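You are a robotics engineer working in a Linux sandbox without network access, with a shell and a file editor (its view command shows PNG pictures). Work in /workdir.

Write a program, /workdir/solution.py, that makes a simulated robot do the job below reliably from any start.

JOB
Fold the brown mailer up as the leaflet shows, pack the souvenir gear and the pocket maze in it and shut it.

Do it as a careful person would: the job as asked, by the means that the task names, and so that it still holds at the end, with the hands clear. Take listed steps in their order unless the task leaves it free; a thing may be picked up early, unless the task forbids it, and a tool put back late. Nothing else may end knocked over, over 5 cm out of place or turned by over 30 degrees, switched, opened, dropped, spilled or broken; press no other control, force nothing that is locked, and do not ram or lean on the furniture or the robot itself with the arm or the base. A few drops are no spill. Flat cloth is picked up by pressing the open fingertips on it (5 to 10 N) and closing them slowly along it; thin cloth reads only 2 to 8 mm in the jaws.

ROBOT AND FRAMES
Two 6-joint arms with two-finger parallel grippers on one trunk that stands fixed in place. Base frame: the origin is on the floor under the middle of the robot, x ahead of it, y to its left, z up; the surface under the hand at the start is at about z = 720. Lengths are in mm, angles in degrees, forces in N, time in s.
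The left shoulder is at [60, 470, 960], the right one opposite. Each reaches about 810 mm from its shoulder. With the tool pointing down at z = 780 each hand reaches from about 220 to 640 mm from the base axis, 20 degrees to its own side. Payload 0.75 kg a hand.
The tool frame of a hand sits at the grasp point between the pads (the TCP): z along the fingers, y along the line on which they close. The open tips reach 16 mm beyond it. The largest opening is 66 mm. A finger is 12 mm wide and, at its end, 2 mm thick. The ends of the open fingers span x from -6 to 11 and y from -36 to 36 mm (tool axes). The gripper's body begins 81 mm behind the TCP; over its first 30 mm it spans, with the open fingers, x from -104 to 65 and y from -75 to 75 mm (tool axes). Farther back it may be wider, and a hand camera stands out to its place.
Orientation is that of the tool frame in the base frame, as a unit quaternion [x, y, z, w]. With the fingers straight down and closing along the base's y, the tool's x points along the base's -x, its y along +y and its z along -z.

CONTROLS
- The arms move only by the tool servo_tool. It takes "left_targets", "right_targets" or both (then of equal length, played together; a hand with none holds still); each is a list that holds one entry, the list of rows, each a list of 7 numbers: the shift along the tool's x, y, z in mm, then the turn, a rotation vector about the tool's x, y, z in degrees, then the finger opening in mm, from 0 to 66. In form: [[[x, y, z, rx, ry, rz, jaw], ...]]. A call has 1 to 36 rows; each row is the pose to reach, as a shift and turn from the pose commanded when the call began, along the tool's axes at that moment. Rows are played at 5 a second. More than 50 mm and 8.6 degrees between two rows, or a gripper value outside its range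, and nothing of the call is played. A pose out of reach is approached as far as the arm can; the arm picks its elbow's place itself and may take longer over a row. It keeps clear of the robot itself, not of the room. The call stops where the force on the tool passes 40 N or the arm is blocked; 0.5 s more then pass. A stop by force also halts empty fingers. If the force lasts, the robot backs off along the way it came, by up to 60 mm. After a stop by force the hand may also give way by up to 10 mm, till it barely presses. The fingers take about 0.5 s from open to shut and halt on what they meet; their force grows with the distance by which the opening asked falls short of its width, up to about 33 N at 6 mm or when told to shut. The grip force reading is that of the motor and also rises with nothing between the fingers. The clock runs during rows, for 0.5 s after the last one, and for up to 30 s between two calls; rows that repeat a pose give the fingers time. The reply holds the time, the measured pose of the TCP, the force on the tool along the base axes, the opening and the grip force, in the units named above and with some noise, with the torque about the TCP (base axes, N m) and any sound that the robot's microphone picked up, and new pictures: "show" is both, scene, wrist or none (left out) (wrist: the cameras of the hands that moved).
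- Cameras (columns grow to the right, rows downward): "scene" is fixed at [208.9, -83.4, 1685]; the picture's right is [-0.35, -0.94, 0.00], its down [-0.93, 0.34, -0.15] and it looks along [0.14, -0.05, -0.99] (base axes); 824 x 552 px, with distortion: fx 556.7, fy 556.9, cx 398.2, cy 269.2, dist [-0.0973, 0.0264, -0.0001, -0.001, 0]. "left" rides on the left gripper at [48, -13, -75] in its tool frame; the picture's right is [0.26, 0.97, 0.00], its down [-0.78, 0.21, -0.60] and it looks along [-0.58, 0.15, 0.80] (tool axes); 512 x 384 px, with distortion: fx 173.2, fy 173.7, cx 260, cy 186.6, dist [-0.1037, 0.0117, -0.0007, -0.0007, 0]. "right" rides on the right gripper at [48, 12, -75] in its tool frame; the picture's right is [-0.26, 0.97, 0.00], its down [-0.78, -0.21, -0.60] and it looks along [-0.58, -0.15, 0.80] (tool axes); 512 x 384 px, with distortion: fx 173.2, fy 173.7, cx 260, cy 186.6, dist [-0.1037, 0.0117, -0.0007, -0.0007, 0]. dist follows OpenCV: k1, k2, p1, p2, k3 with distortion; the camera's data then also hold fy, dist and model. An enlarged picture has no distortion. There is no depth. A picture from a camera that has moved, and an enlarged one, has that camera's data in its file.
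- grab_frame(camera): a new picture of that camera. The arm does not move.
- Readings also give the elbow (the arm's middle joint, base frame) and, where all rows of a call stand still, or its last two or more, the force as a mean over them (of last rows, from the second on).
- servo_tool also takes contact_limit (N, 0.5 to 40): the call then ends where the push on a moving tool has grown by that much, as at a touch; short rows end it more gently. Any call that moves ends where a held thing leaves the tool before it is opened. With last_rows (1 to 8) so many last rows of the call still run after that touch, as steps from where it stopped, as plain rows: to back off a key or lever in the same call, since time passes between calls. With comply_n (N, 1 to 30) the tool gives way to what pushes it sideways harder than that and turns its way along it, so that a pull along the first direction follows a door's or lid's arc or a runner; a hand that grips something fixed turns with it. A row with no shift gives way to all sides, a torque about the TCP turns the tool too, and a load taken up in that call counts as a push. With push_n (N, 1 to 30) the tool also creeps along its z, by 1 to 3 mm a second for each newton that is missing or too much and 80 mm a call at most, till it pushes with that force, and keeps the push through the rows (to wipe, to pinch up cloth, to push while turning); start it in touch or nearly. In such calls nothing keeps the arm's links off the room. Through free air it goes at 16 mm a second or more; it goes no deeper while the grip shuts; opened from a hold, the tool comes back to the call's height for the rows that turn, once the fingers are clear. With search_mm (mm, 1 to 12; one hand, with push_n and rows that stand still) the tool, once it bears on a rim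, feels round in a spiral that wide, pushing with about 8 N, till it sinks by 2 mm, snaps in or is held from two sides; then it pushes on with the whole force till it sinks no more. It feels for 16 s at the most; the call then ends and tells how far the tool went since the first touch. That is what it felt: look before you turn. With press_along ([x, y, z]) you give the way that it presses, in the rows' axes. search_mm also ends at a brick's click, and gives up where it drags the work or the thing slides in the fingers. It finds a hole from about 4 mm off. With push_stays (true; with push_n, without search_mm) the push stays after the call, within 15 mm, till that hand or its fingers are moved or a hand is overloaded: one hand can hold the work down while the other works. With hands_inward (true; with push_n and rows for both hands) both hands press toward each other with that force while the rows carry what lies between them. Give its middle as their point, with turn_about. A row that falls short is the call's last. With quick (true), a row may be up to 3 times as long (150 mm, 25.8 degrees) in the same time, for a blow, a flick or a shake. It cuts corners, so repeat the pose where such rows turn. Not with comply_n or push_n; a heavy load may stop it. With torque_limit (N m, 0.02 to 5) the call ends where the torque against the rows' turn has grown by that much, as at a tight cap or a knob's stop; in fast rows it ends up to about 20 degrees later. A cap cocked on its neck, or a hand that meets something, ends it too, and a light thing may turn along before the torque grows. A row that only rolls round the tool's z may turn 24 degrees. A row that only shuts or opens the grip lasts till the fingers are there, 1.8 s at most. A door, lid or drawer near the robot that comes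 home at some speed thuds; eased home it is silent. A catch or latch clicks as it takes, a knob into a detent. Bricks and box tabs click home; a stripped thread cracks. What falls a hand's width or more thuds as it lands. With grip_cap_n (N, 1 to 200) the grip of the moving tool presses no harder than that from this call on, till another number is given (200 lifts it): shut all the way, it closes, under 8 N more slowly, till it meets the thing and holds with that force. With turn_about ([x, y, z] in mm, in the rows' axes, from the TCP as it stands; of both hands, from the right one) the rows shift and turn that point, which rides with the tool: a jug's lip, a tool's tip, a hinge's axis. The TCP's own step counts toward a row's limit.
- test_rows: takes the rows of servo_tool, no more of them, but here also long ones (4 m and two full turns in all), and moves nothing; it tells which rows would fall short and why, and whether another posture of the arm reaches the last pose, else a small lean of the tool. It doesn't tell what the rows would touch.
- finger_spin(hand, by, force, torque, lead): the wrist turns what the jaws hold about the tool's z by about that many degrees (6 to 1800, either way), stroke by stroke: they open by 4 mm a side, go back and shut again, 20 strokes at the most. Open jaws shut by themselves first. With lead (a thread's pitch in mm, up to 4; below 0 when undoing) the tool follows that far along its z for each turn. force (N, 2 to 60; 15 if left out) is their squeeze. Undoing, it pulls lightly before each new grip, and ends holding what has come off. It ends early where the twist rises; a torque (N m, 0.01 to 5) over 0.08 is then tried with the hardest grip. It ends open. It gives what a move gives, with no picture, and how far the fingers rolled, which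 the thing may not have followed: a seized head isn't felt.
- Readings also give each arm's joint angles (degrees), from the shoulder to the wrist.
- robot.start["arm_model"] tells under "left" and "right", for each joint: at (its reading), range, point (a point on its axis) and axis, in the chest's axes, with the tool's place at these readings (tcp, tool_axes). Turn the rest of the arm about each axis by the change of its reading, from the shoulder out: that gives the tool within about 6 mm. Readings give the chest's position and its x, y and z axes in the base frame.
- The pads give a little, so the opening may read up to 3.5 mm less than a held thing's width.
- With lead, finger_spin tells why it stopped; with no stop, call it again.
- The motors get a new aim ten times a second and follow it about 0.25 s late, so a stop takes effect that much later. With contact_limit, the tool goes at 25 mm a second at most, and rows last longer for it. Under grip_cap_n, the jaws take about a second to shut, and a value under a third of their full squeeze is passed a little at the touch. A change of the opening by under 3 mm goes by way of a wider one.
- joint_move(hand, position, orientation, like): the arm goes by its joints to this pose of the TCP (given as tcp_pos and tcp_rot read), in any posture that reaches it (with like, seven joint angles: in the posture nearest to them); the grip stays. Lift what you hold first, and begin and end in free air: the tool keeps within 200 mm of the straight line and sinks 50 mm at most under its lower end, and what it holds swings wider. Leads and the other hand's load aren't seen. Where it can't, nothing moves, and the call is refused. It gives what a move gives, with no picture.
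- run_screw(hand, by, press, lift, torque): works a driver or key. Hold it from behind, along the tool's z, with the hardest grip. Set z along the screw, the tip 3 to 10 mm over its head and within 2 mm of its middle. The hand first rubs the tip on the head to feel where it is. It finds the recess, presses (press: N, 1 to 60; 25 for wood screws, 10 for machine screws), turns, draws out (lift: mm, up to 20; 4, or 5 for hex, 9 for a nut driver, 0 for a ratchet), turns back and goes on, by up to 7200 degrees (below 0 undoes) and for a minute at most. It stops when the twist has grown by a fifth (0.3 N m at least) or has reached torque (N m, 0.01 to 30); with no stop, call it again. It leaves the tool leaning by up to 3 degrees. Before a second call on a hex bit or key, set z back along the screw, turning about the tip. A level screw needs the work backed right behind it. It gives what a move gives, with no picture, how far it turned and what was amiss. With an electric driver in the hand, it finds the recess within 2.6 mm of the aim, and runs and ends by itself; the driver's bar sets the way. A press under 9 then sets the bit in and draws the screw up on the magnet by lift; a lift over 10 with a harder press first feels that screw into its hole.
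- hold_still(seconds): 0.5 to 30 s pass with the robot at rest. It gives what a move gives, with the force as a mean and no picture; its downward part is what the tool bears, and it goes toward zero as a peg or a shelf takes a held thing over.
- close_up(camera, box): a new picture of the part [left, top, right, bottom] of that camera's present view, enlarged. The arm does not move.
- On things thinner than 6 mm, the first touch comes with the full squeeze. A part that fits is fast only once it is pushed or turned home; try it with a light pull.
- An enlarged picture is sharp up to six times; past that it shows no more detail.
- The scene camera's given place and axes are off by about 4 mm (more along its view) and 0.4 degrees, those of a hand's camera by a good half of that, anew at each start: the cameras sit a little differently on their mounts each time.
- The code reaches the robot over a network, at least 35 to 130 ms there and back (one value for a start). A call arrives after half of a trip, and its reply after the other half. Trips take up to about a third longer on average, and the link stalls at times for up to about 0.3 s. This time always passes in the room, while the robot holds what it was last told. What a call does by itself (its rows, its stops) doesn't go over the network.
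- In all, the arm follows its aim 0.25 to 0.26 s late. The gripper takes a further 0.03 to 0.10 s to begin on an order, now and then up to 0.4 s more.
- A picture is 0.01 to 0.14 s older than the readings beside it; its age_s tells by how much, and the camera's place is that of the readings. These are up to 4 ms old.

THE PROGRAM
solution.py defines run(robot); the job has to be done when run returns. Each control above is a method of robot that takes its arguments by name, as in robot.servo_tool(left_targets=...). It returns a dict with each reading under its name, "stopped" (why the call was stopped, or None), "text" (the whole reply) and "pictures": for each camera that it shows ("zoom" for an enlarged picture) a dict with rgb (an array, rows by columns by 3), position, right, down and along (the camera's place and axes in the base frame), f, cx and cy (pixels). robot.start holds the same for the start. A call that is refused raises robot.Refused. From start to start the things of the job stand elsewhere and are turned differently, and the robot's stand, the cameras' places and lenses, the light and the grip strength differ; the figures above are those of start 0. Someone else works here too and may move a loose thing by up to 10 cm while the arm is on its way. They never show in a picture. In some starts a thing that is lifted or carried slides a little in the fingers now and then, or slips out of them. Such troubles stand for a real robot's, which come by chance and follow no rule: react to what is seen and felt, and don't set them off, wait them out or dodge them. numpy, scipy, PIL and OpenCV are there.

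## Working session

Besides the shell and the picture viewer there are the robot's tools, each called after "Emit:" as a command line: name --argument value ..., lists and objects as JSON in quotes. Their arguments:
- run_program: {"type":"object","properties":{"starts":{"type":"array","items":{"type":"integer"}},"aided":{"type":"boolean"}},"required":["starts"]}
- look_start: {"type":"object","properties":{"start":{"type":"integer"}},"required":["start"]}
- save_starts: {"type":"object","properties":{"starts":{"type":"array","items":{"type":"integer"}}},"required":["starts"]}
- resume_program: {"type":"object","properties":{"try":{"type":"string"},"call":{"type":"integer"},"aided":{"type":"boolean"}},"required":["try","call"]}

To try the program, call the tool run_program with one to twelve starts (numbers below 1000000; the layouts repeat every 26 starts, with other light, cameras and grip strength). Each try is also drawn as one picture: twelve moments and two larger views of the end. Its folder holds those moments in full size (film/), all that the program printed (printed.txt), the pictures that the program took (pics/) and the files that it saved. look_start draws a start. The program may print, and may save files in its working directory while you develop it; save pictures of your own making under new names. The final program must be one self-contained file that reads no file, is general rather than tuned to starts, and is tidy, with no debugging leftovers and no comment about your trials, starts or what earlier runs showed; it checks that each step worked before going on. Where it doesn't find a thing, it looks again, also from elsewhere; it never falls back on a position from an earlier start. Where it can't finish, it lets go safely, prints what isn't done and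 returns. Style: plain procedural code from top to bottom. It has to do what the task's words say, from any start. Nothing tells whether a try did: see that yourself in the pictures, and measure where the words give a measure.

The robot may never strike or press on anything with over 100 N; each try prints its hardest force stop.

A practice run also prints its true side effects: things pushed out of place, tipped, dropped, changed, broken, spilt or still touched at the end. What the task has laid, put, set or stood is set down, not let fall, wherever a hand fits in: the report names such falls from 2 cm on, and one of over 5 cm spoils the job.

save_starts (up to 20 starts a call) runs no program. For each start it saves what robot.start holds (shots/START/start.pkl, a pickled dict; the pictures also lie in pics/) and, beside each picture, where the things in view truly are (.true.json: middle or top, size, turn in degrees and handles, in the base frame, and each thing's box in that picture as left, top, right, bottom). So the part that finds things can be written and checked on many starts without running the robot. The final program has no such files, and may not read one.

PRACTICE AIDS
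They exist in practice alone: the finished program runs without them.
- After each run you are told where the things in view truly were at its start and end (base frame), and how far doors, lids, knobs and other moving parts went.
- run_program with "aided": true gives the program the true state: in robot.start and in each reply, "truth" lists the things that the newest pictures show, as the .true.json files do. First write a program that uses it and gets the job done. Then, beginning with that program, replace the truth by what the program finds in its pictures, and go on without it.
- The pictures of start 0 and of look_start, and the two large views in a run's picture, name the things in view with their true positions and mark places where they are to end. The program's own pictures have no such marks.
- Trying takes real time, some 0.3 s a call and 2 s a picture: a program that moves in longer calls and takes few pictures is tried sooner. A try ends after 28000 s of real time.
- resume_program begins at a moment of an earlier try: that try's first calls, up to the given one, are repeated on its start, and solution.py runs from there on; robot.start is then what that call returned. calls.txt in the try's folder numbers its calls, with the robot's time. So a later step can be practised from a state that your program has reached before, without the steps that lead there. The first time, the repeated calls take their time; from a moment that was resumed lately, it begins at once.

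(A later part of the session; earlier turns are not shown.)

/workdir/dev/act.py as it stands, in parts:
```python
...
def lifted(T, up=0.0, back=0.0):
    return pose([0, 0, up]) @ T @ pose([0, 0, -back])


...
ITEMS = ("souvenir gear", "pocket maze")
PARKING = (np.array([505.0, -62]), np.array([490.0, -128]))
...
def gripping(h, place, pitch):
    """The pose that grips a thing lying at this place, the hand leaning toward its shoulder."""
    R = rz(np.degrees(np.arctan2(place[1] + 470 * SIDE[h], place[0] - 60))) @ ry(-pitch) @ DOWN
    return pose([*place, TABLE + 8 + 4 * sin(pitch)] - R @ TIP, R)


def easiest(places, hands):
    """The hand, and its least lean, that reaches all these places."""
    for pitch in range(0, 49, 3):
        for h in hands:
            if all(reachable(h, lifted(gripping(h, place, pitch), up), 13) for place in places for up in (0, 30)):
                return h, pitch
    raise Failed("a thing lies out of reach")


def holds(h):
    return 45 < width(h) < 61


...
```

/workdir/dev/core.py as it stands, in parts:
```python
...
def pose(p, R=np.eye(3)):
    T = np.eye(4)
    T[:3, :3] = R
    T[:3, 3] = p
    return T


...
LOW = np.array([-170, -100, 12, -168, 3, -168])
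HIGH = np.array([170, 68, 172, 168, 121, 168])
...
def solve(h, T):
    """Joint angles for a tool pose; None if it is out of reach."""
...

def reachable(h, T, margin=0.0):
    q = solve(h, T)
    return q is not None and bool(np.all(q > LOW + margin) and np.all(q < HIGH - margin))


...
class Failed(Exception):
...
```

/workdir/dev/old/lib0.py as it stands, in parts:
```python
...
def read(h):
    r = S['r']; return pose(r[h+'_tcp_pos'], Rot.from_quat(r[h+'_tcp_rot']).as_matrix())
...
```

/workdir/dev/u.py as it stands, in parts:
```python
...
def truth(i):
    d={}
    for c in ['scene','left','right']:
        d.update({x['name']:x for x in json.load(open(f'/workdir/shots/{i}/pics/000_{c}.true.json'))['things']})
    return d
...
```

```bash
cd /workdir/dev; cat fold.py main.py; cat act2.py; cat mk.sh
```

```text
# ---------------------------------------------------------------- folding

FLAT_PLACE = pose([297, 110, TABLE], rz(-90))
WORK_PLACE = pose([347, 30, TABLE], rz(-90))


def fold(name):
    return S["folds"].get(name, 0.0)


def on(name, angle, point):
    """Where a point of a panel on the mailer's right half lies with its crease at this angle."""
    return apply(placed(name, {name: angle}), point)


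def repeat(act, done, what, tries=3):
    for _ in range(tries):
        if done():
            return
        act()
    if not done():
        raise Failed(what)


def near(goal):
    distance, angle = gap(S["box"], goal)
    return distance < 12 and angle < 4


def lay_out():
    park(glide(FLAT_PLACE))
    riding = {name: apply(inv(S["box"]), [*place, TABLE]) for name, place in S["items"].items() if room_beside(place, [S["box"]]) < 0}
    drag(FLAT_PLACE, ((125, 30), (125, -25), (185, 20), (185, -20), (55, 160)), 0)
    S["items"].update({name: apply(FLAT_PLACE, place)[:2] for name, place in riding.items()})
    rest("right")
    survey("left")
    rest("left")


def pry_wing():
    pry("left", (69, 173), (1, 0), 58, 34)
    survey("left", {"left wing": 10}, [{"left wing": 14}])


def lift_back():
    """Forks under the raised wing and swings the back wall up, with the lid on it."""
    def fork(angle, u, r, tilt, under):
        return at("left", on("back", angle, [u, 52.4 + r, -under]), rx(angle / 2) @ lean(tilt), (2.5, -33, 16))

    swing("left", lifted(fork(0, 150, 118, 57, -5), 90), jaw=66)
    hover("left", lambda: fork(0, 150, 118, 57, -30), 66)
    press("right", at("right", [68, -34, CARD], lean(45, 5)), 24)
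    move("left", fork(0, 145, 118, 57, -15))
    settle("left")
    move("left", [fork(0, 136, 118, 57, -3.5), fork(0, 100, 118, 57, -3.5), fork(6, 92, 115, 60, -2), fork(12, 82, 112, 62, 1),
                  fork(20, 72, 110, 66, 1)], step=6)
    move("left", [fork(a, 72, 110, np.interp(a, [20, 45], [66, 83]), 0) for a in np.r_[24:109:4, 104:55:-6]])
    move("left", lifted(S["aim"]["left"], 0, 100))
    unpress("right")
    rest("right")
    survey("left", {"back": 12, "left wing": 3}, [{"back": 50}, {"back": 0}])


def centre():
    drag(WORK_PLACE, ((130, -10),), 30)
    rest("right")
    survey("left", {"back": 5})


def pry_side(h):
    rest(OTHER[h])
    pry(h, (149, 0), (1, 0), 61.6, 35)
    survey(h, {f"{h} inner": 10}, [{f"{h} inner": 13}])


def pry_front():
    rest("right")
    pry("left", (50, -49.5), (0, -1), 62, 34)
    survey("left", {"front": 10}, [{"front": 13}])


def hold(h):
    press(h, at(h, [138, -5, CARD], lean(42)), 22)


def raise_front():
    """Leads the front wall's edge round with a pad, far enough for it to spring back to upright."""
    def pad(angle, inset=0.0):
        deep = np.interp(angle, [80, 100], [0, 9])
        R = rx(np.interp(angle, [70, 130], [8, 0])) @ lean(0, 0, -90)
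        return at("left", on("front", angle, [50, -111.8 + deep + inset, 0]), R, (2.5, 33, 7 + deep))

    def beside():
        return pose(S["box"][:3, 1] * -7) @ pad(fold("front"))

    press("right", at("right", [66, 25, CARD], lean(42)), 24)
    swing("left", lifted(beside(), 60), jaw=66)
    hover("left", lambda: lifted(beside(), 25), 66, {"front": 3})
    first = fold("front")
    move("left", beside(), step=15)
    settle("left")
    move("left", pad(first, 1), step=3)
    play({"left": [pad(a, np.interp(a, [first, first + 10, 60, 80], [1, 2.5, 2.5, 0]) * (first < 50)) for a in np.arange(first + 2, 84, 3)]
          + [pad(a) for a in range(86, 151, 4)]})
    st("left", "top")  #D
    call("hold_still", seconds=6)
    play({"left": [pad(a) for a in range(146, 75, -5)]})
    move("left", lifted(S["aim"]["left"], 50))
    unpress("right")
    rest("right")
    survey("left", {"front": 12, "back": 3}, [{"front": 83}, {"front": 14}])


def raise_back():
    """Pushes the lid over toward the front wall, far enough for the back wall to spring back to upright."""
    def rod(angle, off=3):
        return at("left", on("back", angle, [62, 165, -off]), rz(np.interp(angle, [100, 148], [20, 0])) @ lean(55, 0, 45))

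    first = fold("back")
    hold("right")
    swing("left", lifted(rod(first, 20), 30, 130), jaw=0)
    move("left", [lifted(rod(first, 20), 0, 90), rod(first, 20)], step=20)
    play({"left": [rod(a) for a in np.r_[first:148:4, 149]]})
    st("left", "top")  #D
    call("hold_still", seconds=6)
    play({"left": [rod(a) for a in range(145, 70, -5)]})
    move("left", lifted(S["aim"]["left"], 0, 120))
    unpress("right")
    rest("right")
    survey("left", {"front": 3, "back": 12, "lid": 4}, [{"back": 80, "lid": 3}, {"back": first}])


def fold_ear(h, end):
    """Leads an ear round with the fingertips, low down so that its wall stays up."""
    name, sign = f"{h} {end} ear", 1 if end == "back" else -1

    def tip(angle, off=0.0):
        F = placed(f"right {end} ear", {end: fold(end), f"right {end} ear": angle})
        place = apply(F, [125, sign * 66, -off - 2 - 4 * abs(F[1, 2])])
        if end == "front":
            return at(h, place, rz(np.interp(angle, [90, 140], [0, 8])) @ lean(45, 0, np.interp(angle, [90, 120], [0, 30])))
        return at(h, place, rz(np.interp(angle, [0, 60], [-5, -16])) @ lean(45, 0, np.interp(angle, [60, 110], [-35, 0])))

    first = fold(name)
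    swing(h, lifted(tip(first, 14), 0, 90), jaw=0)
    move(h, tip(first, 14), step=15)
    learn(h)
    play({h: [tip(a) for a in np.arange(first - 8, 143, 4.5)]})
    st(h, "top")  #D
    call("hold_still", seconds=5)
    play({h: [tip(a) for a in range(136, 74, -7)]})
    move(h, lifted(S["aim"][h], 10, 70))
    S["folds"][name] = 82


def fold_ears(h):
    survey(h, {"front": 3, "back": 3})
    hold(OTHER[h])
    for end in ("front", "back"):
        fold_ear(h, end)
    unpress(OTHER[h])
    survey(h, {"front": 4, "back": 4})


def run(robot):
    begin(robot)
    try:
        get_bearings()
        for name in ITEMS:
            find_item(name)
        repeat(lay_out, lambda: near(FLAT_PLACE), "the blank could not be laid out")
        park([S["box"]])
        rest("right")
        mark("laid out")  #D
        repeat(pry_wing, lambda: fold("left wing") > 8, "the wing could not be lifted")
        repeat(lift_back, lambda: fold("back") > 30, "the back wall could not be lifted")
        repeat(centre, lambda: near(WORK_PLACE), "the mailer could not be moved")
        mark("centred")  #D
        for h in HANDS[::-1]:
            repeat(lambda: pry_side(h), lambda: fold(f"{h} inner") > 7, f"the {h} side could not be lifted")
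        repeat(pry_front, lambda: fold("front") > 8, "the front wall could not be lifted")
        mark("pried")  #D
        repeat(raise_front, lambda: fold("front") > 72, "the front wall does not stand")
        repeat(raise_back, lambda: fold("back") > 70, "the back wall does not stand")
        mark("walls")  #D
        for h in HANDS:
            fold_ears(h)
        for h in HANDS:
            rest(h)
        mark("ears")  #D
    except Failed as failure:
        print("Not done:", failure)
def shift(goal, u=130, v=-10, out=30):
    start = S["box"]
    n = int(np.ceil(max(gap(start, goal)[0] / 8, gap(start, goal)[1] / 3, 2)))
    paths = {}
    for h in HANDS:
        paths[h] = [blend(start, goal, i / n) @ inv(start) @ at(h, [u, v, CARD], lean(out)) for i in range(n + 1)]
        press(h, paths[h][0], newtons=10)
    play({h: paths[h][1:] for h in HANDS})
    for h in HANDS: bear(h, 0)
    for h in HANDS: unpress(h)
    S["box"] = goal
def look(h, tag, where=(150,-20,150), R=None, **doubt):
    swing(h,at(h,where,lean(20,0,-90) if R is None else R),jaw=66,rest=1); relocate(h,**doubt); truth(tag,('scene',h))
def front_pad(a, inset=0.0):
    R = rx(np.interp(a,[70,130],[8,0]))@lean(0,0,-90); sg=np.sign(R[1,1])
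    deep = np.interp(a,[80,100],[0,9])
    e = apply(placed('front',{'front':a}),[50,-111.8+deep+inset,0])
    return at('left',e,R,(2.5,-sg*33,7+deep))
def front_push(a0, a1):
    h='left'
    press('right',at('right',[66,25,CARD],lean(42,0,0)),newtons=24)
    T=pose(S['box'][:3,:3]@[0,-7,0])@front_pad(a0)
    swing(h,lifted(T,60),jaw=66); move(h,lifted(T,25),step=15,rest=1); learn(h); relocate(h,front=3)
    T=pose(S['box'][:3,:3]@[0,-7,0])@front_pad(a0); move(h,T,step=15); settle(h)
    move(h,front_pad(a0,1),step=3); st(h,'touch')
    play({h:[front_pad(a,np.interp(a,[a0,a0+10,60,80],[1,2.5,2.5,0])) for a in np.arange(a0+2,82,3)]},rest=1); S['folds']['front']=72; relocate(h,front=10); st(h,'80'); err(h)
    play({h:[front_pad(a) for a in np.arange(84,a1+1,4)]},show='both'); st(h,'top'); err(h)
    call('hold_still',seconds=6)
    play({h:[front_pad(a) for a in np.arange(a1-4,75,-5)]})
    move(h,lifted(S['aim'][h],50)); unpress('right')
def rod(a, off=3):
    return at('left',apply(placed('back',{'back':a}),[62,165,-off]),rz(np.interp(a,[100,148],[20,0]))@lean(55,0,45))
def back_push(a0,a1):
    h='left'
    press('right',at('right',[145,-5,CARD],lean(42,0,0)),newtons=24)
    swing(h,lifted(rod(a0,20),30,130),jaw=0); move(h,[lifted(rod(a0,20),0,90),rod(a0,20)],step=20); st(h,'under')
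    play({h:[rod(a) for a in np.arange(a0,100,4)]},show='both'); st(h,'100')
    play({h:[rod(a) for a in np.arange(100,a1+1,4)]},show='both'); st(h,'top')
    call('hold_still',seconds=6)
    play({h:[rod(a) for a in np.arange(a1-4,70,-5)]})
    move(h,lifted(S['aim'][h],0,120)); unpress('right')
def ear_tip(h, end, a, off=0.0, out=45, yaw=0, spin=0):
    F = placed(f'right {end} ear', {end: 89, f'right {end} ear': a}); sg = 1 if end == 'back' else -1
    p = apply(F, [85 + 40, sg * 63, -off - 2 - 4 * abs(F[1, 2])])
    return at(h, [p[0], p[1], max(p[2], 9)], rz(yaw) @ lean(out, 0, spin))
def fold_ear(h, end, top=145):
    name = f'{h} {end} ear'; a0 = S['folds'].get(name, 0)
    def tip(a, off=0):
        if end == 'front': return ear_tip(h, end, a, off, 46, np.interp(a, [90, 145], [0, 8]), np.interp(a, [90, 120], [0, 30]))
        return ear_tip(h, end, a, off, 46, np.interp(a, [0, 60], [-5, -16]), np.interp(a, [60, 110], [-35, 0]))
    T = tip(a0, 10)
    swing(h, lifted(T, 0, 90), jaw=0); move(h, T, step=15); learn(h); st(h, 'at')
    play({h: [tip(a) for a in np.arange(a0, 46, 4)]}, show='wrist'); st(h, '45')
    play({h: [tip(a) for a in np.arange(50, top + 1, 5)]}, show='wrist'); st(h, 'top'); err(h)
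    call('hold_still', seconds=5)
    play({h: [tip(a) for a in np.arange(top - 5, 74, -7)]})
    move(h, lifted(S['aim'][h], 10, 70)); S['folds'][name] = 85
def hold(h):
    press(h,at(h,[140,-5,CARD],lean(42,0,0)),newtons=22)
def side_fork(h, a, r, tilt=57, jaw=66):
    return at(h, [88.3 + r * cos(a), 0, 4.0 + r * sin(a)], lean(tilt), (2.5, -jaw / 2, 16))
def roll_path():
    """(u, w, lean, jaw) of the inner fingertip"""
    return [(150,82,40,0),(120,100,35,0),(90,108,30,0),(70,105,25,0),(52,92,20,0),(44,75,16,0),(42,58,12,40),(46,42,8,60),(55,28,4,60),(66,20,2,50),(76,17,0,30)]
def roll_pose(h,u,w,tilt,jaw,v=0,fore=0,spin=0):
    return at(h,[u,v,w],lean(tilt,fore,spin),(2.5,jaw/2,16))
def roll_path():
    """(u, w, lean, spin, jaw) of the inner fingertip"""
    return [(165,80,40,-90,0),(125,100,36,-90,0),(95,108,30,-110,0),(72,105,22,-145,0),(54,92,15,-175,0),(45,75,12,-180,0),(43,58,10,-180,40),(47,42,8,-180,56),(55,28,4,-180,50),(66,20,2,-180,36),(76,17,0,-180,20)]
def roll_pose(h,u,w,tilt,spin,jaw,v=0):
    return at(h,[u,v,w],lean(tilt,0,spin),(2.5,-jaw/2,16))
def pinch_pose(h,a,u=48,r=38,out=20):
    return at(h,apply(placed('front',{'front':a}),[u,-52.4-r,1.2]),rx(90-a)@lean(out,0,-90))
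def pinch(h):
    T=pinch_pose(h,S['folds']['front'])
    swing(h,lifted(T,0,70),jaw=30); move(h,T,step=15); learn(h); move(h,T,jaw=0,rest=2); st(h,'pinched')
    bear(h,12); st(h,'borne')
def unpinch(h):
    bear(h,0); move(h,S['aim'][h],jaw=30,rest=1); move(h,lifted(S['aim'][h],0,70))
def raise_side(h):
    swing(h,lifted(side_fork(h,0,140),60),jaw=66); move(h,lifted(side_fork(h,0,140),8),step=15); settle(h)
    move(h,[side_fork(h,0,136),side_fork(h,0,106)],step=6,show='wrist'); st(h,'under'); err(h,off=(2.5,-33,16))
    play({h:[side_fork(h,a,102) for a in np.arange(2,46,3)]},show='both'); st(h,'45')
    play({h:[side_fork(h,a,100) for a in np.arange(48,101,4)]},show='both'); st(h,'100')
    call('hold_still',seconds=3)
    play({h:[side_fork(h,a,100) for a in np.arange(96,50,-6)]})
    move(h,lifted(S['aim'][h],30,40)); truth('raised',('scene',h))
def roll_side(h):
    P=roll_path()
    swing(h,lifted(roll_pose(h,*P[0]),40,30),jaw=0)
    for p in P:
        move(h,roll_pose(h,*p,v=-6),jaw=p[4],step=6,show='both'); st(h,str(p))
    move(h,S['aim'][h],jaw=0,rest=3,show='both'); st(h,'squeezed')
    move(h,S['aim'][h],jaw=30,rest=2); move(h,lifted(S['aim'][h],90)); truth('rolled',('scene',h))
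cd /workdir/dev; cat core.py model.py see.py cal.py dbg.py act.py fold.py "$@" > ../solution.py
```

```bash
cd /workdir/dev; cat plan.py p7.py u.py show.py; ls ../runs | tail -5
```

```text
import os
D=os.path.dirname(os.path.abspath(__file__))
exec(open(D+'/core.py').read()); exec(open(D+'/model.py').read())
from scipy.spatial import cKDTree
np.set_printoptions(precision=1,suppress=True,linewidth=200)
def boxpts(x0,x1,y0,y1,z0,z1,st=6):
    g=np.stack(np.meshgrid(*[np.linspace(a,b,max(2,int((b-a)/st)+2)) for a,b in((x0,x1),(y0,y1),(z0,z1))],indexing='ij'),-1)
    m=np.ones(g.shape[:3],bool); m[1:-1,1:-1,1:-1]=False
    return g[m]
def finger(jaw):
    P=[]
    for z in np.r_[np.arange(16,-20,-2.),np.arange(-20,-77,-4.)]:
        d=16-z; yi=jaw/2+0.095*d; yo=jaw/2+np.interp(d,[0,46,68,92],[2,20.5,27,27])
        x0=np.interp(d,[0,70,76,92],[-3.5,-26,-18,-18]); x1=np.interp(d,[0,66,76,92],[8.5,30,18,18])
        p=boxpts(x0,x1,yi,yo,z,z,4); P+= [p,p*[1,-1,1]]
    return np.unique(np.vstack(P).round(2),axis=0)
BODY={'rail':boxpts(-20,20,-75,75,-101,-76),'motor':boxpts(-38,22,-22,22,-136,-90),'d405':np.vstack([boxpts(-113,-62,-24,24,-138,-100),boxpts(-62,-38,-24,24,-138,-115)]),
      'cam':np.vstack([boxpts(38,64,-24,24,-96,-73),boxpts(20,40,-16,16,-92,-84)]),'wrist':boxpts(-30,30,-30,30,-215,-136,10)}
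_F={}
def cloud(jaw):
    j=int(round(jaw))
    if j not in _F:
        f=finger(j); d=dict(BODY); d['tip']=f[f[:,2]>4]; d['finger']=f[f[:,2]<=4]; _F[j]=d
    return _F[j]
def armpts(h,q):
    T,pts,pins=chain(h,q); a,b=pts[2],pts[3]; d=unit(b-a); e=unit(np.cross(d,[0,0,1])); f=np.cross(d,e)
    return np.array([a+(b-a)*t+30*(cos(k)*e+sin(k)*f) for t in np.linspace(0,1.05,22) for k in range(0,360,45)])
DT={}
for n,(_,_,_,o) in PANELS.items():
    im=np.full((900,900),255,np.uint8); cv2.fillPoly(im,[np.round((np.array(o)+450)*16).astype(np.int32)],0,shift=4); DT[n]=cv2.distanceTransform(im,cv2.DIST_L2,5)
ik=solve
def world(h,T,jaw):
    d={k:apply(T,p) for k,p in cloud(jaw).items()}; q=ik(h,T)
    if q is not None: d['arm']=armpts(h,q)
    return d,q
def clear(h,T,jaw,folds,skip=(),other=None):
    """list of (clearance,what)"""
    W,q=world(h,T,jaw); out=[]
    if q is None: return [(-99,'reach')],None
    out+=[((q[2]-28)*1.0,'stretch'),((q[4]-8)*1.5,'q5'),(HIGH[4]-q[4],'q5max'),(165-abs(q[3]),'q4'),(165-abs(q[5]),'q6'),((HIGH[1]-q[1])*2,'q2'),((HIGH[2]-q[2]),'q3')]
    names=list(W); allp=np.vstack([W[k] for k in names]); lab=np.concatenate([[i]*len(W[k]) for i,k in enumerate(names)]); ok=lab!=names.index('tip')
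    d=np.where(lab<names.index('tip'),allp[:,2]-720,99); out.append((d.min(),names[lab[d.argmin()]]+'-table'))
    d=np.maximum(allp[:,0]-170,allp[:,2]-852); out.append((d.min(),names[lab[d.argmin()]]+'-platform'))
    for n in PANELS:
        if n=='floor': continue
        p=apply(inv(S['box']@placed(n,folds)),allp); ij=np.clip(np.round(p[:,:2]+450).astype(int),0,899)
        d=np.hypot(DT[n][ij[:,1],ij[:,0]],np.maximum(np.abs(p[:,2]-1.2)-1.2,0))
        flat=abs(placed(n,folds)[2,2]-1)<1e-3 and placed(n,folds)[2,3]<1
        if flat or any(k in n for k in skip): d=np.where(lab<names.index('tip'),d,99)
        out.append((d.min(),names[lab[d.argmin()]]+'-'+n))
    if other is not None:
        d=other.query(allp[::2])[0]; out.append((d.min(),names[lab[::2][d.argmin()]]+'-other'))
    return sorted(out),q
def tree(h,T,jaw): return cKDTree(np.vstack(list(world(h,T,jaw)[0].values())))
def report(tag,h,frames,skip=(),other=None,n=4):
    best={}; Q=[]
    for T,jaw,folds in frames:
        o,q=clear(h,T,jaw,folds,skip,other); Q.append(q)
        for c,w in o: best[w]=min(best.get(w,99),c)
    o=sorted((c,w) for w,c in best.items())
    if tag is not None:
        Qa=np.array([q for q in Q if q is not None]).reshape(-1,6)
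        print(tag,' '.join('%s %.0f;'%(w,c) for c,w in o[:n]),'| q3',Qa[:,2].round()[[0,-1]] if len(Qa) else '','q4',Qa[:,3].round()[[0,-1]] if len(Qa) else '','q5min',Qa[:,4].min().round() if len(Qa) else '','q6',Qa[:,5].round()[[0,-1]] if len(Qa) else '')
    return o[0][0]
def draw(hands,folds,name='a'):
    ims=[]
    for ax in ((0,2),(1,2),(0,1)):
        im=np.full((520,620,3),255,np.uint8)
        def px(P): return np.round(np.c_[310+P[:,ax[0]]*1.1,(470 if ax[1]==2 else 330)-P[:,ax[1]]*1.1]).astype(np.int32)
        for h,T,jaw in hands:
            for p in px(apply(inv(S['box']),np.vstack(list(world(h,T,jaw)[0].values())))): cv2.circle(im,tuple(map(int,p)),0,(200,80,0) if h=='left' else (0,120,0),-1)
        for n,(_,_,_,o) in PANELS.items(): cv2.polylines(im,[px(apply(placed(n,folds),np.c_[o,[1.2]*len(o)]))],True,(0,60,200),1,cv2.LINE_AA)
        ims.append(im)
    cv2.imwrite(f'/workdir/pics/{name}.png',np.hstack(ims))
def setbox(x,y,yaw=-90): S['box']=pose([x,y,720],rz(yaw))
def sym(**k):
    d={}
    for n,a in k.items():
        n=n.replace('_',' ')
        if n in PANELS: d[n]=a
        else:
            for h in HANDS: d[f'{h} {n}']=a
    return d
from plan import *
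from u import truth
def dist(B,p):
    q=apply(inv(B),[*p,720])[:2]; ij=np.clip(np.round(q+450).astype(int),0,899)
    return min(DT[n][ij[1],ij[0]] for n in PANELS)
G=pose([297,110,720],rz(-90)); ims=[]
for i in range(26):
    t=truth(i); m=t['brown mailer']; B=pose([*m['centre'][:2],720],rz(m['yaw']))
    sweep=lambda p: min(dist(blend(B,G,f),p) for f in np.linspace(0,1,15))-28
    its=[t[k]['centre'] for k in ('souvenir gear','pocket maze') if k in t]
    print(i,np.round(m['centre'][:2]),round(m['yaw']),' | '.join('%s z%d d0 %.0f sw %.0f'%(np.round(c[:2]),c[2],dist(B,c[:2])-28,sweep(c[:2])) for c in its),'| spots',[round(sweep(p)) for p in ((500,-60),(500,-125),(500,-190))], [k for k in t if 'leaf' in k])
    im=np.full((240,340,3),255,np.uint8); px=lambda P: np.round(np.c_[(450-np.array(P)[:,1])/2.4,(700-np.array(P)[:,0])/2.4]).astype(np.int32)
    for M,c in ((G,(200,200,200)),(B,(0,80,200))):
        for n,(_,_,_,o) in PANELS.items(): cv2.polylines(im,[px(apply(M,np.c_[o,[0]*len(o)]))],True,c,1,cv2.LINE_AA)
    for c in its: cv2.circle(im,tuple(map(int,px([c])[0])),12,(0,150,0),-1)
    for c in ((500,-60),(500,-125)): cv2.circle(im,tuple(map(int,px([c])[0])),12,(200,0,0),1)
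    cv2.putText(im,str(i),(3,14),0,.5,(0,0,0)); ims.append(im)
import pickle,json,cv2,numpy as np,glob,os
def start(i): return pickle.load(open(f'/workdir/shots/{i}/start.pkl','rb'))
def truth(i):
    d={}
    for c in ['scene','left','right']:
        d.update({x['name']:x for x in json.load(open(f'/workdir/shots/{i}/pics/000_{c}.true.json'))['things']})
    return d
def loadpic(path):
    p=json.load(open(path.replace('.png','.json')))
    p={k:(np.array(v) if isinstance(v,list) else v) for k,v in p.items()}
    p['rgb']=cv2.imread(path)[:,:,::-1].copy()
    return p
def proj(p,P):
    P=np.asarray(P,float); d=P-p['position']
    z=d@p['along']; x=d@p['right']/z; y=d@p['down']/z
    if 'dist' in p and p['dist'] is not None:
        k1,k2,p1,p2,k3=p['dist']; r=x*x+y*y; g=1+k1*r+k2*r*r+k3*r**3
        x,y=x*g+2*p1*x*y+p2*(r+2*x*x), y*g+p1*(r+2*y*y)+2*p2*x*y
    o=np.stack([p['cx']+p['f']*x,p['cy']+p.get('fy',p['f'])*y],-1)
    o[z<=0]=-1e4
    return o
def ray(p,uv):
    uv=np.asarray(uv,float).reshape(-1,1,2)
    K=np.array([[p['f'],0,p['cx']],[0,p.get('fy',p['f']),p['cy']],[0,0,1]])
    n=cv2.undistortPointsIter(uv,K,np.array(p.get('dist',np.zeros(5)),float),None,None,(3,50,1e-9)).reshape(-1,2)
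    return n[:,:1]*p['right']+n[:,1:]*p['down']+p['along']
def onz(p,uv,z):
    r=ray(p,uv); return p['position']+r*((z-p['position'][2])/r[:,2:])
def top(p,z,x0,x1,y0,y1,s):
    xs=np.arange(x1,x0,-s); ys=np.arange(y1,y0,-s)
    X,Y=np.meshgrid(xs,ys,indexing='ij')
    uv=proj(p,np.stack([X,Y,np.full_like(X,z)],-1)).astype(np.float32)
    return cv2.remap(p['rgb'],uv[...,0],uv[...,1],cv2.INTER_LINEAR)
def tile(ims,n):
    ims=list(ims)
    h=max(i.shape[0] for i in ims); w=max(i.shape[1] for i in ims)
    ims=[cv2.copyMakeBorder(i,0,h-i.shape[0],0,w-i.shape[1],0) for i in ims]
    while len(ims)%n: ims.append(np.zeros_like(ims[0]))
    return np.vstack([np.hstack(ims[k:k+n]) for k in range(0,len(ims),n)])
import sys
from u import *
run=glob.glob('/workdir/runs/'+sys.argv[1]+'*')[0]
pat=sys.argv[2].split(','); n=int(sys.argv[3]); sc=float(sys.argv[4]); sl=eval('np.s_['+(sys.argv[5] if len(sys.argv)>5 else ':')+']'); crop=eval('np.s_['+(sys.argv[6] if len(sys.argv)>6 else ':,:')+']')
f=sorted(x for p in pat for x in glob.glob(f'{run}/pics/*{p}*.png') if '000_' not in x) if pat!=['film'] else sorted(glob.glob(run+'/film/*.png'))
f=np.array(f)[sl]
ims=[]
for x in f:
    im=cv2.imread(x)[crop]; im=cv2.resize(im,None,fx=sc,fy=sc,interpolation=cv2.INTER_AREA if sc<1 else cv2.INTER_CUBIC); cv2.putText(im,os.path.basename(x)[:-4],(3,14),0,.5,(0,0,255),1); ims.append(im)
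cv2.imwrite('/workdir/pics/a.png',tile(ims,n)); print(len(ims))
035_start23
036_start23
037_start23
038_start23
039_start23
```

```bash
cd /workdir/dev; cat > t12.py <<'E'
exec(open('core.py').read()); exec(open('model.py').read()); exec(open('act.py').read())
np.set_printoptions(precision=0, suppress=True, linewidth=200)
for place in [(378,-250),(505,-62),(490,-128),(220,-280),(614,-100),(614,41),(230,41),(400,-100)]:
    ok=[p for p in range(-21,52,3) if all(reachable('right', lifted(gripping('right', place, p), up), 13) for up in (0,30))]
    ok2=[p for p in range(-21,52,3) if all(reachable('right', lifted(gripping('right', place, p), up), 6) for up in (0,30))]
    print(place, ok[:1], ok[-1:], ok2[:1], ok2[-1:], [solve('right', gripping('right', place, p)) for p in (0,20)])
E
python3 t12.py
```

```text
Traceback (most recent call last):
  File "/workdir/dev/t12.py", line 4, in <module>
    ok=[p for p in range(-21,52,3) if all(reachable('right', lifted(gripping('right', place, p), up), 13) for up in (0,30))]
                                      ~~~^^^^^^^^^^^^^^^^^^^^^^^^^^^^^^^^^^^^^^^^^^^^^^^^^^^^^^^^^^^^^^^^^^^^^^^^^^^^^^^^^^
  File "/workdir/dev/t12.py", line 4, in <genexpr>
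    ok=[p for p in range(-21,52,3) if all(reachable('right', lifted(gripping('right', place, p), up), 13) for up in (0,30))]
                                                                    ~~~~~~~~^^^^^^^^^^^^^^^^^^^
  File "<string>", line 150, in gripping
NameError: name 'DOWN' is not defined
```

```bash
cd /workdir/dev; sed -i "1s/.*/exec(open('core.py').read()); exec(open('model.py').read()); exec(open('cal.py').read()); exec(open('act.py').read())/" t12.py; python3 t12.py
```

```text
(378, -250) [-21] [12] [-21] [15] [array([ 35.,  32., 111.,  -0.,  37.,  -0.]), array([ 35.,  26., 128.,  -0.,   6.,  -0.])]
(505, -62) [18] [30] [9] [36] [None, array([43., 54., 68.,  0., 38., -0.])]
(490, -128) [3] [27] [-3] [30] [array([38., 56., 60., -0., 64., -0.]), array([38., 45., 87., -0., 29.,  0.])]
(220, -280) [-21] [0] [-21] [6] [array([ 50.,  18., 142.,  -0.,  20.,  -0.]), array([  50.,   16.,  157.,  180.,   13., -180.])]
(614, -100) [] [] [30] [42] [None, array([34., 71., 33.,  0., 57.,  0.])]
(614, 41) [] [] [] [] [None, None]
(230, 41) [0] [24] [-6] [30] [array([72., 54., 65.,  0., 61.,  0.]), array([72., 43., 90.,  0., 27.,  0.])]
(400, -100) [-9] [21] [-15] [27] [array([47., 47., 78.,  0., 54.,  0.]), array([ 47.,  38., 100.,  -0.,  21.,  -0.])]
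```

```bash
cd /workdir/dev; python3 - <<'E'
import re
s=open('core.py').read()
s=s.replace('''def reachable(h, T, margin=0.0):
    q = solve(h, T)
    return q is not None and bool(np.all(q > LOW + margin) and np.all(q < HIGH - margin))
''','''def leeway(h, T):
    """How far the joints lie from their ends at this pose."""
    q = solve(h, T)
    return -99.0 if q is None else float(min((q - LOW).min(), (HIGH - q).min()))


def reachable(h, T, margin=0.0):
    return leeway(h, T) > margin
''')
open('core.py','w').write(s)
s=open('act.py').read()
old=s[s.index('def easiest'):s.index('def holds')]
new='''def easiest(places, hands):
    """The hand and the lean that reach all these places with the most ease."""
    ease, h, pitch = max((min(16, *(leeway(h, lifted(gripping(h, place, pitch), up)) for place in places for up in (0, 25))) - pitch / 20
                          - hands.index(h), h, pitch) for h in hands for pitch in range(0, 49, 2))
    if ease < 0:
        raise Failed("a thing lies out of reach")
    return h, pitch


'''
s=s.replace(old,new)
open('act.py','w').write(s)
E
cat > t12.py <<'E'
exec(open('core.py').read()); exec(open('model.py').read()); exec(open('cal.py').read()); exec(open('act.py').read())
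from u import truth
np.set_printoptions(precision=0, suppress=True, linewidth=200)
for i in range(26):
    t=truth(i); out=[]
    for k in ITEMS:
        if k not in t: out.append('--'); continue
        p=np.array(t[k]['centre'][:2]); s=str(p)
        for g in PARKING:
            try:
                h,pitch=easiest([p,g],('right','left')); s+=' %s%d(%.0f)'%(h[0],pitch,min(leeway(h,lifted(gripping(h,x,pitch),u)) for x in (p,g) for u in (0,25)))
            except Failed: s+=' XXX'
        out.append(s)
    print(i,' | '.join(out))
E
python3 t12.py
```

```text
0 [ 303. -281.] r10(7) r6(15) | [ 506. -253.] r20(14) r6(16)
1 [458. -71.] r24(16) r10(16) | [569.  41.] l42(6) XXX
2 [ 293. -111.] r16(12) r6(16) | [ 559. -127.] r24(16) r24(16)
3 [ 404. -101.] r22(15) r6(16) | [526. -84.] r24(16) r24(16)
4 [ 286. -186.] r14(9) r6(16) | [ 531. -117.] r24(16) r18(16)
5 [ 323. -282.] r12(8) r6(16) | [ 437. -141.] r22(15) r6(16)
6 [ 231. -217.] r10(7) r4(15) | [ 491. -206.] r22(15) r6(16)
7 [ 359. -144.] r18(13) r6(16) | [507. -49.] r28(16) r26(15)
8 [ 447. -124.] r22(16) r6(16) | [601. -73.] r34(8) r30(6)
9 [ 364. -175.] r16(12) r6(16) | [ 524. -168.] r24(16) r8(17)
10 [487. -99.] r24(16) r12(17) | [ 591. -236.] r24(16) r16(17)
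11 [ 373. -141.] r18(13) r6(16) | [ 608. -125.] r32(12) r28(10)
12 [ 374. -241.] r14(11) r6(16) | [ 529. -222.] r24(16) r6(16)
13 [ 355. -179.] r16(12) r6(16) | [ 478. -153.] r22(16) r6(16)
14 [ 350. -147.] r16(12) r6(16) | [ 614. -109.] r34(10) r30(8)
15 [ 346. -194.] r14(11) r6(16) | [ 560. -167.] r24(16) r18(17)
16 [257. -81.] r18(12) r6(16) | [543. -23.] r34(10) r30(8)
17 [ 220. -204.] r10(7) r6(15) | [ 354. -204.] r14(11) r6(16)
18 [ 325. -117.] r18(13) r6(16) | [ 518. -125.] r24(16) r14(17)
19 [ 343. -168.] r16(12) r6(16) | [ 489. -111.] r24(16) r10(17)
20 [ 334. -167.] r16(12) r6(16) | [ 474. -200.] r20(14) r6(16)
21 [ 393. -141.] r18(13) r6(16) | [571. -43.] r34(9) r30(7)
22 [ 337. -220.] r14(11) r6(16) | [ 448. -142.] r22(16) r6(16)
23 [ 378. -250.] r14(11) r6(16) | [ 591. -198.] r24(16) r22(17)
24 [ 325. -133.] r16(12) r6(16) | [ 504. -106.] r24(16) r14(17)
25 [ 371. -122.] r18(13) r6(16) | [258. -39.] r20(14) r6(16)
```

```bash
cd /workdir/dev; sh mk.sh main.py
```

```text
(no output)
```

Emit:
run_program --starts '[23]' --aided true

```text
start 23: the program ran to its end; ended at 479 s after 270 calls; force stops 0; side effects: none; picture: runs/040_start23/film.png
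truly, at the start (base frame, mm): brown mailer middle [297.0, -27.0, 721.0], turned -95.0 degrees; souvenir gear middle [378.0, -250.0, 728.0], turned -75.0 degrees; brown mailer inside top [301.0, -27.0, 723.0], turned -95.0 degrees; pocket maze middle [591.0, -198.0, 728.0], turned 14.0 degrees; brown mailer left outer wall middle [308.0, 91.0, 721.0], turned to -0.0 degrees (shut 90.0, open 0.0); brown mailer left back ear middle [387.0, 73.0, 721.0], turned to 0.0 degrees (shut 90.0, open 0.0); brown mailer left wall top middle [311.0, 123.0, 721.0], turned to 0.0 degrees (shut 90.0, open 0.0); brown mailer left inner wall middle [314.0, 156.0, 721.0], turned to 0.0 degrees (shut 90.0, open 0.0); brown mailer back wall middle [379.0, -34.0, 721.0], turned to -0.0 degrees (shut 90.0, open 0.0); brown mailer left front ear middle [227.0, 88.0, 721.0], turned to -0.0 degrees (shut 90.0, open 0.0); brown mailer left lid wing middle [468.0, 56.0, 721.0], turned to 0.0 degrees (shut 90.0, open 0.0); brown mailer front wall middle [216.0, -19.0, 721.0], turned to 0.0 degrees (shut 90.0, open 0.0); brown mailer lid middle [459.0, -42.0, 721.0], turned to -0.0 degrees (shut 90.0, open 0.0); brown mailer right lid wing middle [450.0, -140.0, 721.0], turned to 0.0 degrees (shut 90.0, open 0.0); brown mailer right back ear middle [367.0, -142.0, 721.0], turned to 0.0 degrees (shut 90.0, open 0.0); brown mailer right inner wall middle [280.0, -209.0, 721.0], turned to 0.0 degrees (shut 90.0, open 0.0)
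truly, at the end (base frame, mm): brown mailer middle [349.0, 35.0, 721.0], turned -90.0 degrees; souvenir gear middle [505.0, -62.0, 728.0], turned -67.0 degrees; brown mailer inside top [353.0, 35.0, 723.0], turned -90.0 degrees; pocket maze middle [490.0, -128.0, 728.0], turned 25.0 degrees; brown mailer left inner wall middle [349.0, 217.0, 729.0], turned to 15.1 degrees (shut 90.0, open 0.0); brown mailer left wall top middle [349.0, 186.0, 722.0], turned to 0.3 degrees (shut 90.0, open 0.0); brown mailer left outer wall middle [349.0, 153.0, 722.0], turned to 0.0 degrees (shut 90.0, open 0.0); brown mailer left lid wing middle [481.0, 133.0, 798.0], turned to 14.9 degrees (shut 90.0, open 0.0); brown mailer left front ear middle [269.0, 143.0, 728.0], turned to 0.1 degrees (shut 90.0, open 0.0); brown mailer left back ear middle [423.0, 143.0, 740.0], turned to 0.2 degrees (shut 90.0, open 0.0); brown mailer right inner wall middle [349.0, -147.0, 729.0], turned to 14.0 degrees (shut 90.0, open 0.0); brown mailer lid middle [485.0, 35.0, 794.0], turned to -0.1 degrees (shut 90.0, open 0.0); brown mailer front wall middle [268.0, 35.0, 729.0], turned to 14.3 degrees (shut 90.0, open 0.0); brown mailer back wall middle [424.0, 35.0, 741.0], turned to 41.0 degrees (shut 90.0, open 0.0); brown mailer tuck flap middle [543.0, 35.0, 844.0], turned to 0.4 degrees (shut 90.0, open 0.0); brown mailer right wall top middle [349.0, -116.0, 722.0], turned to 0.5 degrees (shut 90.0, open 0.0)
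truly, parts that move: brown mailer left outer wall turns from 90 (shut) to 0 (open) degrees: -0 at the start, -0.2 to 0.2 on the way, 0 at the end; brown mailer left back ear turns from 90 (shut) to 0 (open) degrees: 0 at the start, 0 to 0.3 on the way, 0.2 at the end; brown mailer left wall top turns from 90 (shut) to 0 (open) degrees: 0 at the start, 0 to 3.5 on the way, 0.3 at the end; brown mailer left inner wall turns from 90 (shut) to 0 (open) degrees: 0 at the start, 0 to 36.5 on the way, 15.1 at the end; brown mailer back wall turns from 90 (shut) to 0 (open) degrees: -0 at the start, -0.1 to 59.2 on the way, 41 at the end; brown mailer left front ear turns from 90 (shut) to 0 (open) degrees: -0 at the start, -0 to 0.1 on the way, 0.1 at the end; brown mailer left lid wing turns from 90 (shut) to 0 (open) degrees: 0 at the start, 0 to 36.7 on the way, 14.9 at the end; brown mailer front wall turns from 90 (shut) to 0 (open) degrees: 0 at the start, 0 to 36.4 on the way, 14.3 at the end
33.0, 721.0] -90.0 0 bw=41.2 llw=15.1
 TRUTH None None None 
MARK centred call 141 t 249.3
  fit right 1.00 [344.4  31.3] -90.8 moved [2.2 0.1] 
shut j61.9 g5.8 F[ 5.  -2.3 22.7] TRUTH [344.0, 33.0, 722.0] -90.0 0 bw=41.1 llw=15.1
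rolled j59.5 g11.2 F[ 9.9 -6.6 23.8] TRUTH [344.0, 33.0, 722.0] -90.0 0 bw=41.1 riw=35.5 rwt=4.6
  fit right 0.95 [344.3  30.8] -90.8 moved [ 0.5 -0.1] ri=15.0
survey TRUTH [344.0, 33.0, 722.0] -90.0 0 bw=41.1 riw=14.2
  fit left 0.89 [343.3  32.3] -91.0 moved [-1.5 -1. ] 
shut j61.3 g6.5 F[-3.9 -3.4 21.5] TRUTH [344.0, 33.0, 722.0] -90.0 0 bw=41.1 llw=15.1 riw=14.2
rolled j59.0 g11.4 F[-7.8 -5.  23.6] TRUTH [344.0, 33.0, 722.0] -90.0 0 bw=41.1 liw=36.5 llw=15.0 lwt=3.5 riw=14.2
  fit left 0.94 [343.9  33.3] -91.1 moved [-1.   0.6] li=15.0
survey TRUTH [344.0, 33.0, 722.0] -90.0 0 bw=41.1 liw=15.2 llw=15.0 riw=14.2
  fit left 1.00 [342.9  30.5] -91.0 moved [ 2.8 -1. ] 
shut j65.9 g5.7 F[-4.7 -3.9 28.5] TRUTH [344.0, 32.0, 722.0] -90.0 0 bw=41.1 liw=15.2 llw=15.0 riw=14.2
rolled j56.1 g12.8 F[-7.5 -7.8 25.4] TRUTH [344.0, 32.0, 721.0] -90.0 0 bw=41.1 fw=36.4 liw=15.2 llw=15.0
  fit left 0.95 [346.2  32.5] -90.9 moved [-2.   3.3] f=13.9
survey TRUTH [346.0, 32.0, 721.0] -90.0 0 bw=41.1 fw=14.4 liw=15.2 llw=15.0 riw=14.1
 TRUTH None None None 
MARK pried call 201 t 346.6
  fit left 0.95 [345.5  29.7] -90.9 moved [ 2.8 -0.6] f=14.5
TEXT 209 ["left hand out of reach, approached as far as the arm can: row 1 (row 1: the arm would meet the robot's body; short by 11.0 mm and 1.0 degrees)"]
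top j66.3 g0.1 F[-6.7 -6.6  3.8] TRUTH [347.0, 33.0, 721.0] -90.0 0 bw=41.0 fw=14.4 liw=15.2 llw=15.0 riw=14.1
  fit left 0.74 0.94 [346.8  33.7] -90.8 moved [-4.   1.2] f=14.3 b=40.7
survey TRUTH [347.0, 33.0, 721.0] -90.0 0 bw=41.0 fw=14.3 liw=15.1 llw=15.0 riw=14.0
  fit left 0.93 [346.6  31.8] -90.7 moved [ 2.  -0.2] f=14.4
top j66.3 g0.0 F[-6.9 -6.1  3.4] TRUTH [348.0, 35.0, 721.0] -90.0 0 bw=41.0 fw=14.3 liw=15.1 llw=15.0 riw=14.0
  fit left 0.74 0.93 [347.9  34.7] -90.7 moved [-3.   1.3] f=13.6 b=40.6
survey TRUTH [348.0, 34.0, 721.0] -90.0 0 bw=41.0 fw=14.3 liw=15.1 llw=14.9 riw=14.0
  fit left 0.93 [348.   32.7] -90.6 moved [2.  0.1] f=14.4
top j66.3 g0.1 F[-5.7 -6.   2.5] TRUTH [349.0, 35.0, 721.0] -90.0 0 bw=41.0 fw=14.3 liw=15.1 llw=14.9 riw=14.0
  fit left 0.69 0.94 [348.8  35.7] -90.5 moved [-3.   0.8] f=14.7 b=40.6
survey TRUTH [349.0, 35.0, 721.0] -90.0 0 bw=41.0 fw=14.3 liw=15.1 llw=14.9 riw=14.0
Not done: the front wall does not stand
```

```bash
cd /workdir; cut -c1-260 runs/040_start23/printed.txt | head -48; sed -n 200,222p runs/040_start23/calls.txt | cut -c1-200
```

```text
1.0 0.92 0.99 0.95 0.89 1.0 1.0 0.92 1.0 0.96 0.92 0.93 calib 1.2669298316099926 [ 0.1  0.4 -0.3 -0.2 -0.1 -3.3  0.1  0.3 -4.  -0.1  0.3  0.3  0.4  0.2 -0.3 -1.4  0.9  0.2  1.3 -2.   1.3 -0.1 -0.  -0.   1.  -4.6 -1. ] [296.3 -27.6]
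found souvenir gear [ 380.8 -243.9] None
found pocket maze [ 590.2 -200.6] (270, -130, 880)
  fit left 0.94 [301.7 105.1] -91.0 moved [4.9 4.7] 
survey TRUTH [301.0, 104.0, 722.0] -90.0 0 
pick pocket maze right 20 [ 590.2 -200.6] [ 591.3 -198.7] [591.0, -198.0, 728.0]
gripped j53.0 g20.2 F[  5.9 -10.    3.4] TRUTH [301.0, 104.0, 722.0] -90.0 0 
parked pocket maze [ 490.7 -127.9]
pick souvenir gear right 14 [ 380.8 -243.9] [ 379.2 -250.5] [378.0, -250.0, 728.0]
gripped j53.2 g21.1 F[ 1.9 -3.4  3.2] TRUTH [301.0, 104.0, 722.0] -90.0 0 
parked souvenir gear [506.  -62.1]
 TRUTH [301.0, 104.0, 722.0] -90.0 0 
MARK laid out call 83 t 145.0
  fit left 0.95 [302.5 103.9] -91.0 moved [1.2 0.8] 
shut j59.2 g6.2 F[-2.1 -2.3 21.4] TRUTH [302.0, 105.0, 722.0] -90.0 0 
rolled j47.2 g8.2 F[-10.5  -8.7  23.2] TRUTH [301.0, 105.0, 722.0] -90.0 0 llw=36.7
  fit left 0.94 [301.4 101.5] -91.9 moved [ 2.4 -1.1] lw=11.1
survey TRUTH [301.0, 101.0, 722.0] -91.0 0 llw=13.8
  fit left 0.97 [300.6 104.1] -92.1 moved [-2.6 -0.8] 
  fit left 0.94 0.59 [303.2 102.5] -93.2 moved [1.6 2.6] b=45.8 lw=13.8
survey TRUTH [303.0, 102.0, 721.0] -92.0 0 bw=45.4 llw=15.3
  fit left 0.94 [344.3  33.5] -91.0 moved [-3.5 -2.7] b=41.1
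survey TRUTH [344.0, 33.0, 721.0] -90.0 0 bw=41.2 llw=15.1
 TRUTH None None None 
MARK centred call 141 t 249.3
  fit right 1.00 [344.4  31.3] -90.8 moved [2.2 0.1] 
shut j61.9 g5.8 F[ 5.  -2.3 22.7] TRUTH [344.0, 33.0, 722.0] -90.0 0 bw=41.1 llw=15.1
rolled j59.5 g11.2 F[ 9.9 -6.6 23.8] TRUTH [344.0, 33.0, 722.0] -90.0 0 bw=41.1 riw=35.5 rwt=4.6
  fit right 0.95 [344.3  30.8] -90.8 moved [ 0.5 -0.1] ri=15.0
survey TRUTH [344.0, 33.0, 722.0] -90.0 0 bw=41.1 riw=14.2
  fit left 0.89 [343.3  32.3] -91.0 moved [-1.5 -1. ] 
shut j61.3 g6.5 F[-3.9 -3.4 21.5] TRUTH [344.0, 33.0, 722.0] -90.0 0 bw=41.1 llw=15.1 riw=14.2
rolled j59.0 g11.4 F[-7.8 -5.  23.6] TRUTH [344.0, 33.0, 722.0] -90.0 0 bw=41.1 liw=36.5 llw=15.0 lwt=3.5 riw=14.2
  fit left 0.94 [343.9  33.3] -91.1 moved [-1.   0.6] li=15.0
survey TRUTH [344.0, 33.0, 722.0] -90.0 0 bw=41.1 liw=15.2 llw=15.0 riw=14.2
  fit left 1.00 [342.9  30.5] -91.0 moved [ 2.8 -1. ] 
shut j65.9 g5.7 F[-4.7 -3.9 28.5] TRUTH [344.0, 32.0, 722.0] -90.0 0 bw=41.1 liw=15.2 llw=15.0 riw=14.2
rolled j56.1 g12.8 F[-7.5 -7.8 25.4] TRUTH [344.0, 32.0, 721.0] -90.0 0 bw=41.1 fw=36.4 liw=15.2 llw=15.0
  fit left 0.95 [346.2  32.5] -90.9 moved [-2.   3.3] f=13.9
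survey TRUTH [346.0, 32.0, 721.0] -90.0 0 bw=41.1 fw=14.4 liw=15.2 llw=15.0 riw=14.1
 TRUTH None None None 
MARK pried call 201 t 346.6
  fit left 0.95 [345.5  29.7] -90.9 moved [ 2.8 -0.6] f=14.5
TEXT 209 ["left hand out of reach, approached as far as the arm can: row 1 (row 1: the arm would meet the robot's body; short by 11.0 mm and 1.0 degrees)"]
top j66.3 g0.1 F[-6.7 -6.6  3.8] TRUTH [347.0, 33.0, 721.0] -90.0 0 bw=41.0 fw=14.4 liw=15.2 llw=15.0 riw=14.1
  fit left 0.74 0.94 [346.8  33.7] -90.8 moved [-4.   1.2] f=14.3 b=40.7
survey TRUTH [347.0, 33.0, 721.0] -90.0 0 bw=41.0 fw=14.3 liw=15.1 llw=15.0 riw=14.0
  fit left 0.93 [346.6  31.8] -90.7 moved [ 2.  -0.2] f=14.4
200 346.6 s servo_tool
201 346.7 s grab_frame
202 349.5 s servo_tool
203 350.7 s servo_tool
204 351.9 s servo_tool
205 352.7 s servo_tool
206 354.7 s servo_tool
207 355.9 s servo_tool
208 356.0 s grab_frame
209 357.1 s servo_tool
210 357.8 s servo_tool
211 358.6 s servo_tool
212 359.4 s servo_tool
213 360.6 s servo_tool
214 368.5 s servo_tool
215 370.3 s servo_tool
216 376.9 s hold_still
217 380.7 s servo_tool
218 382.1 s servo_tool
219 383.3 s servo_tool
220 385.1 s servo_tool
221 387.7 s servo_tool
222 388.5 s joint_move
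```

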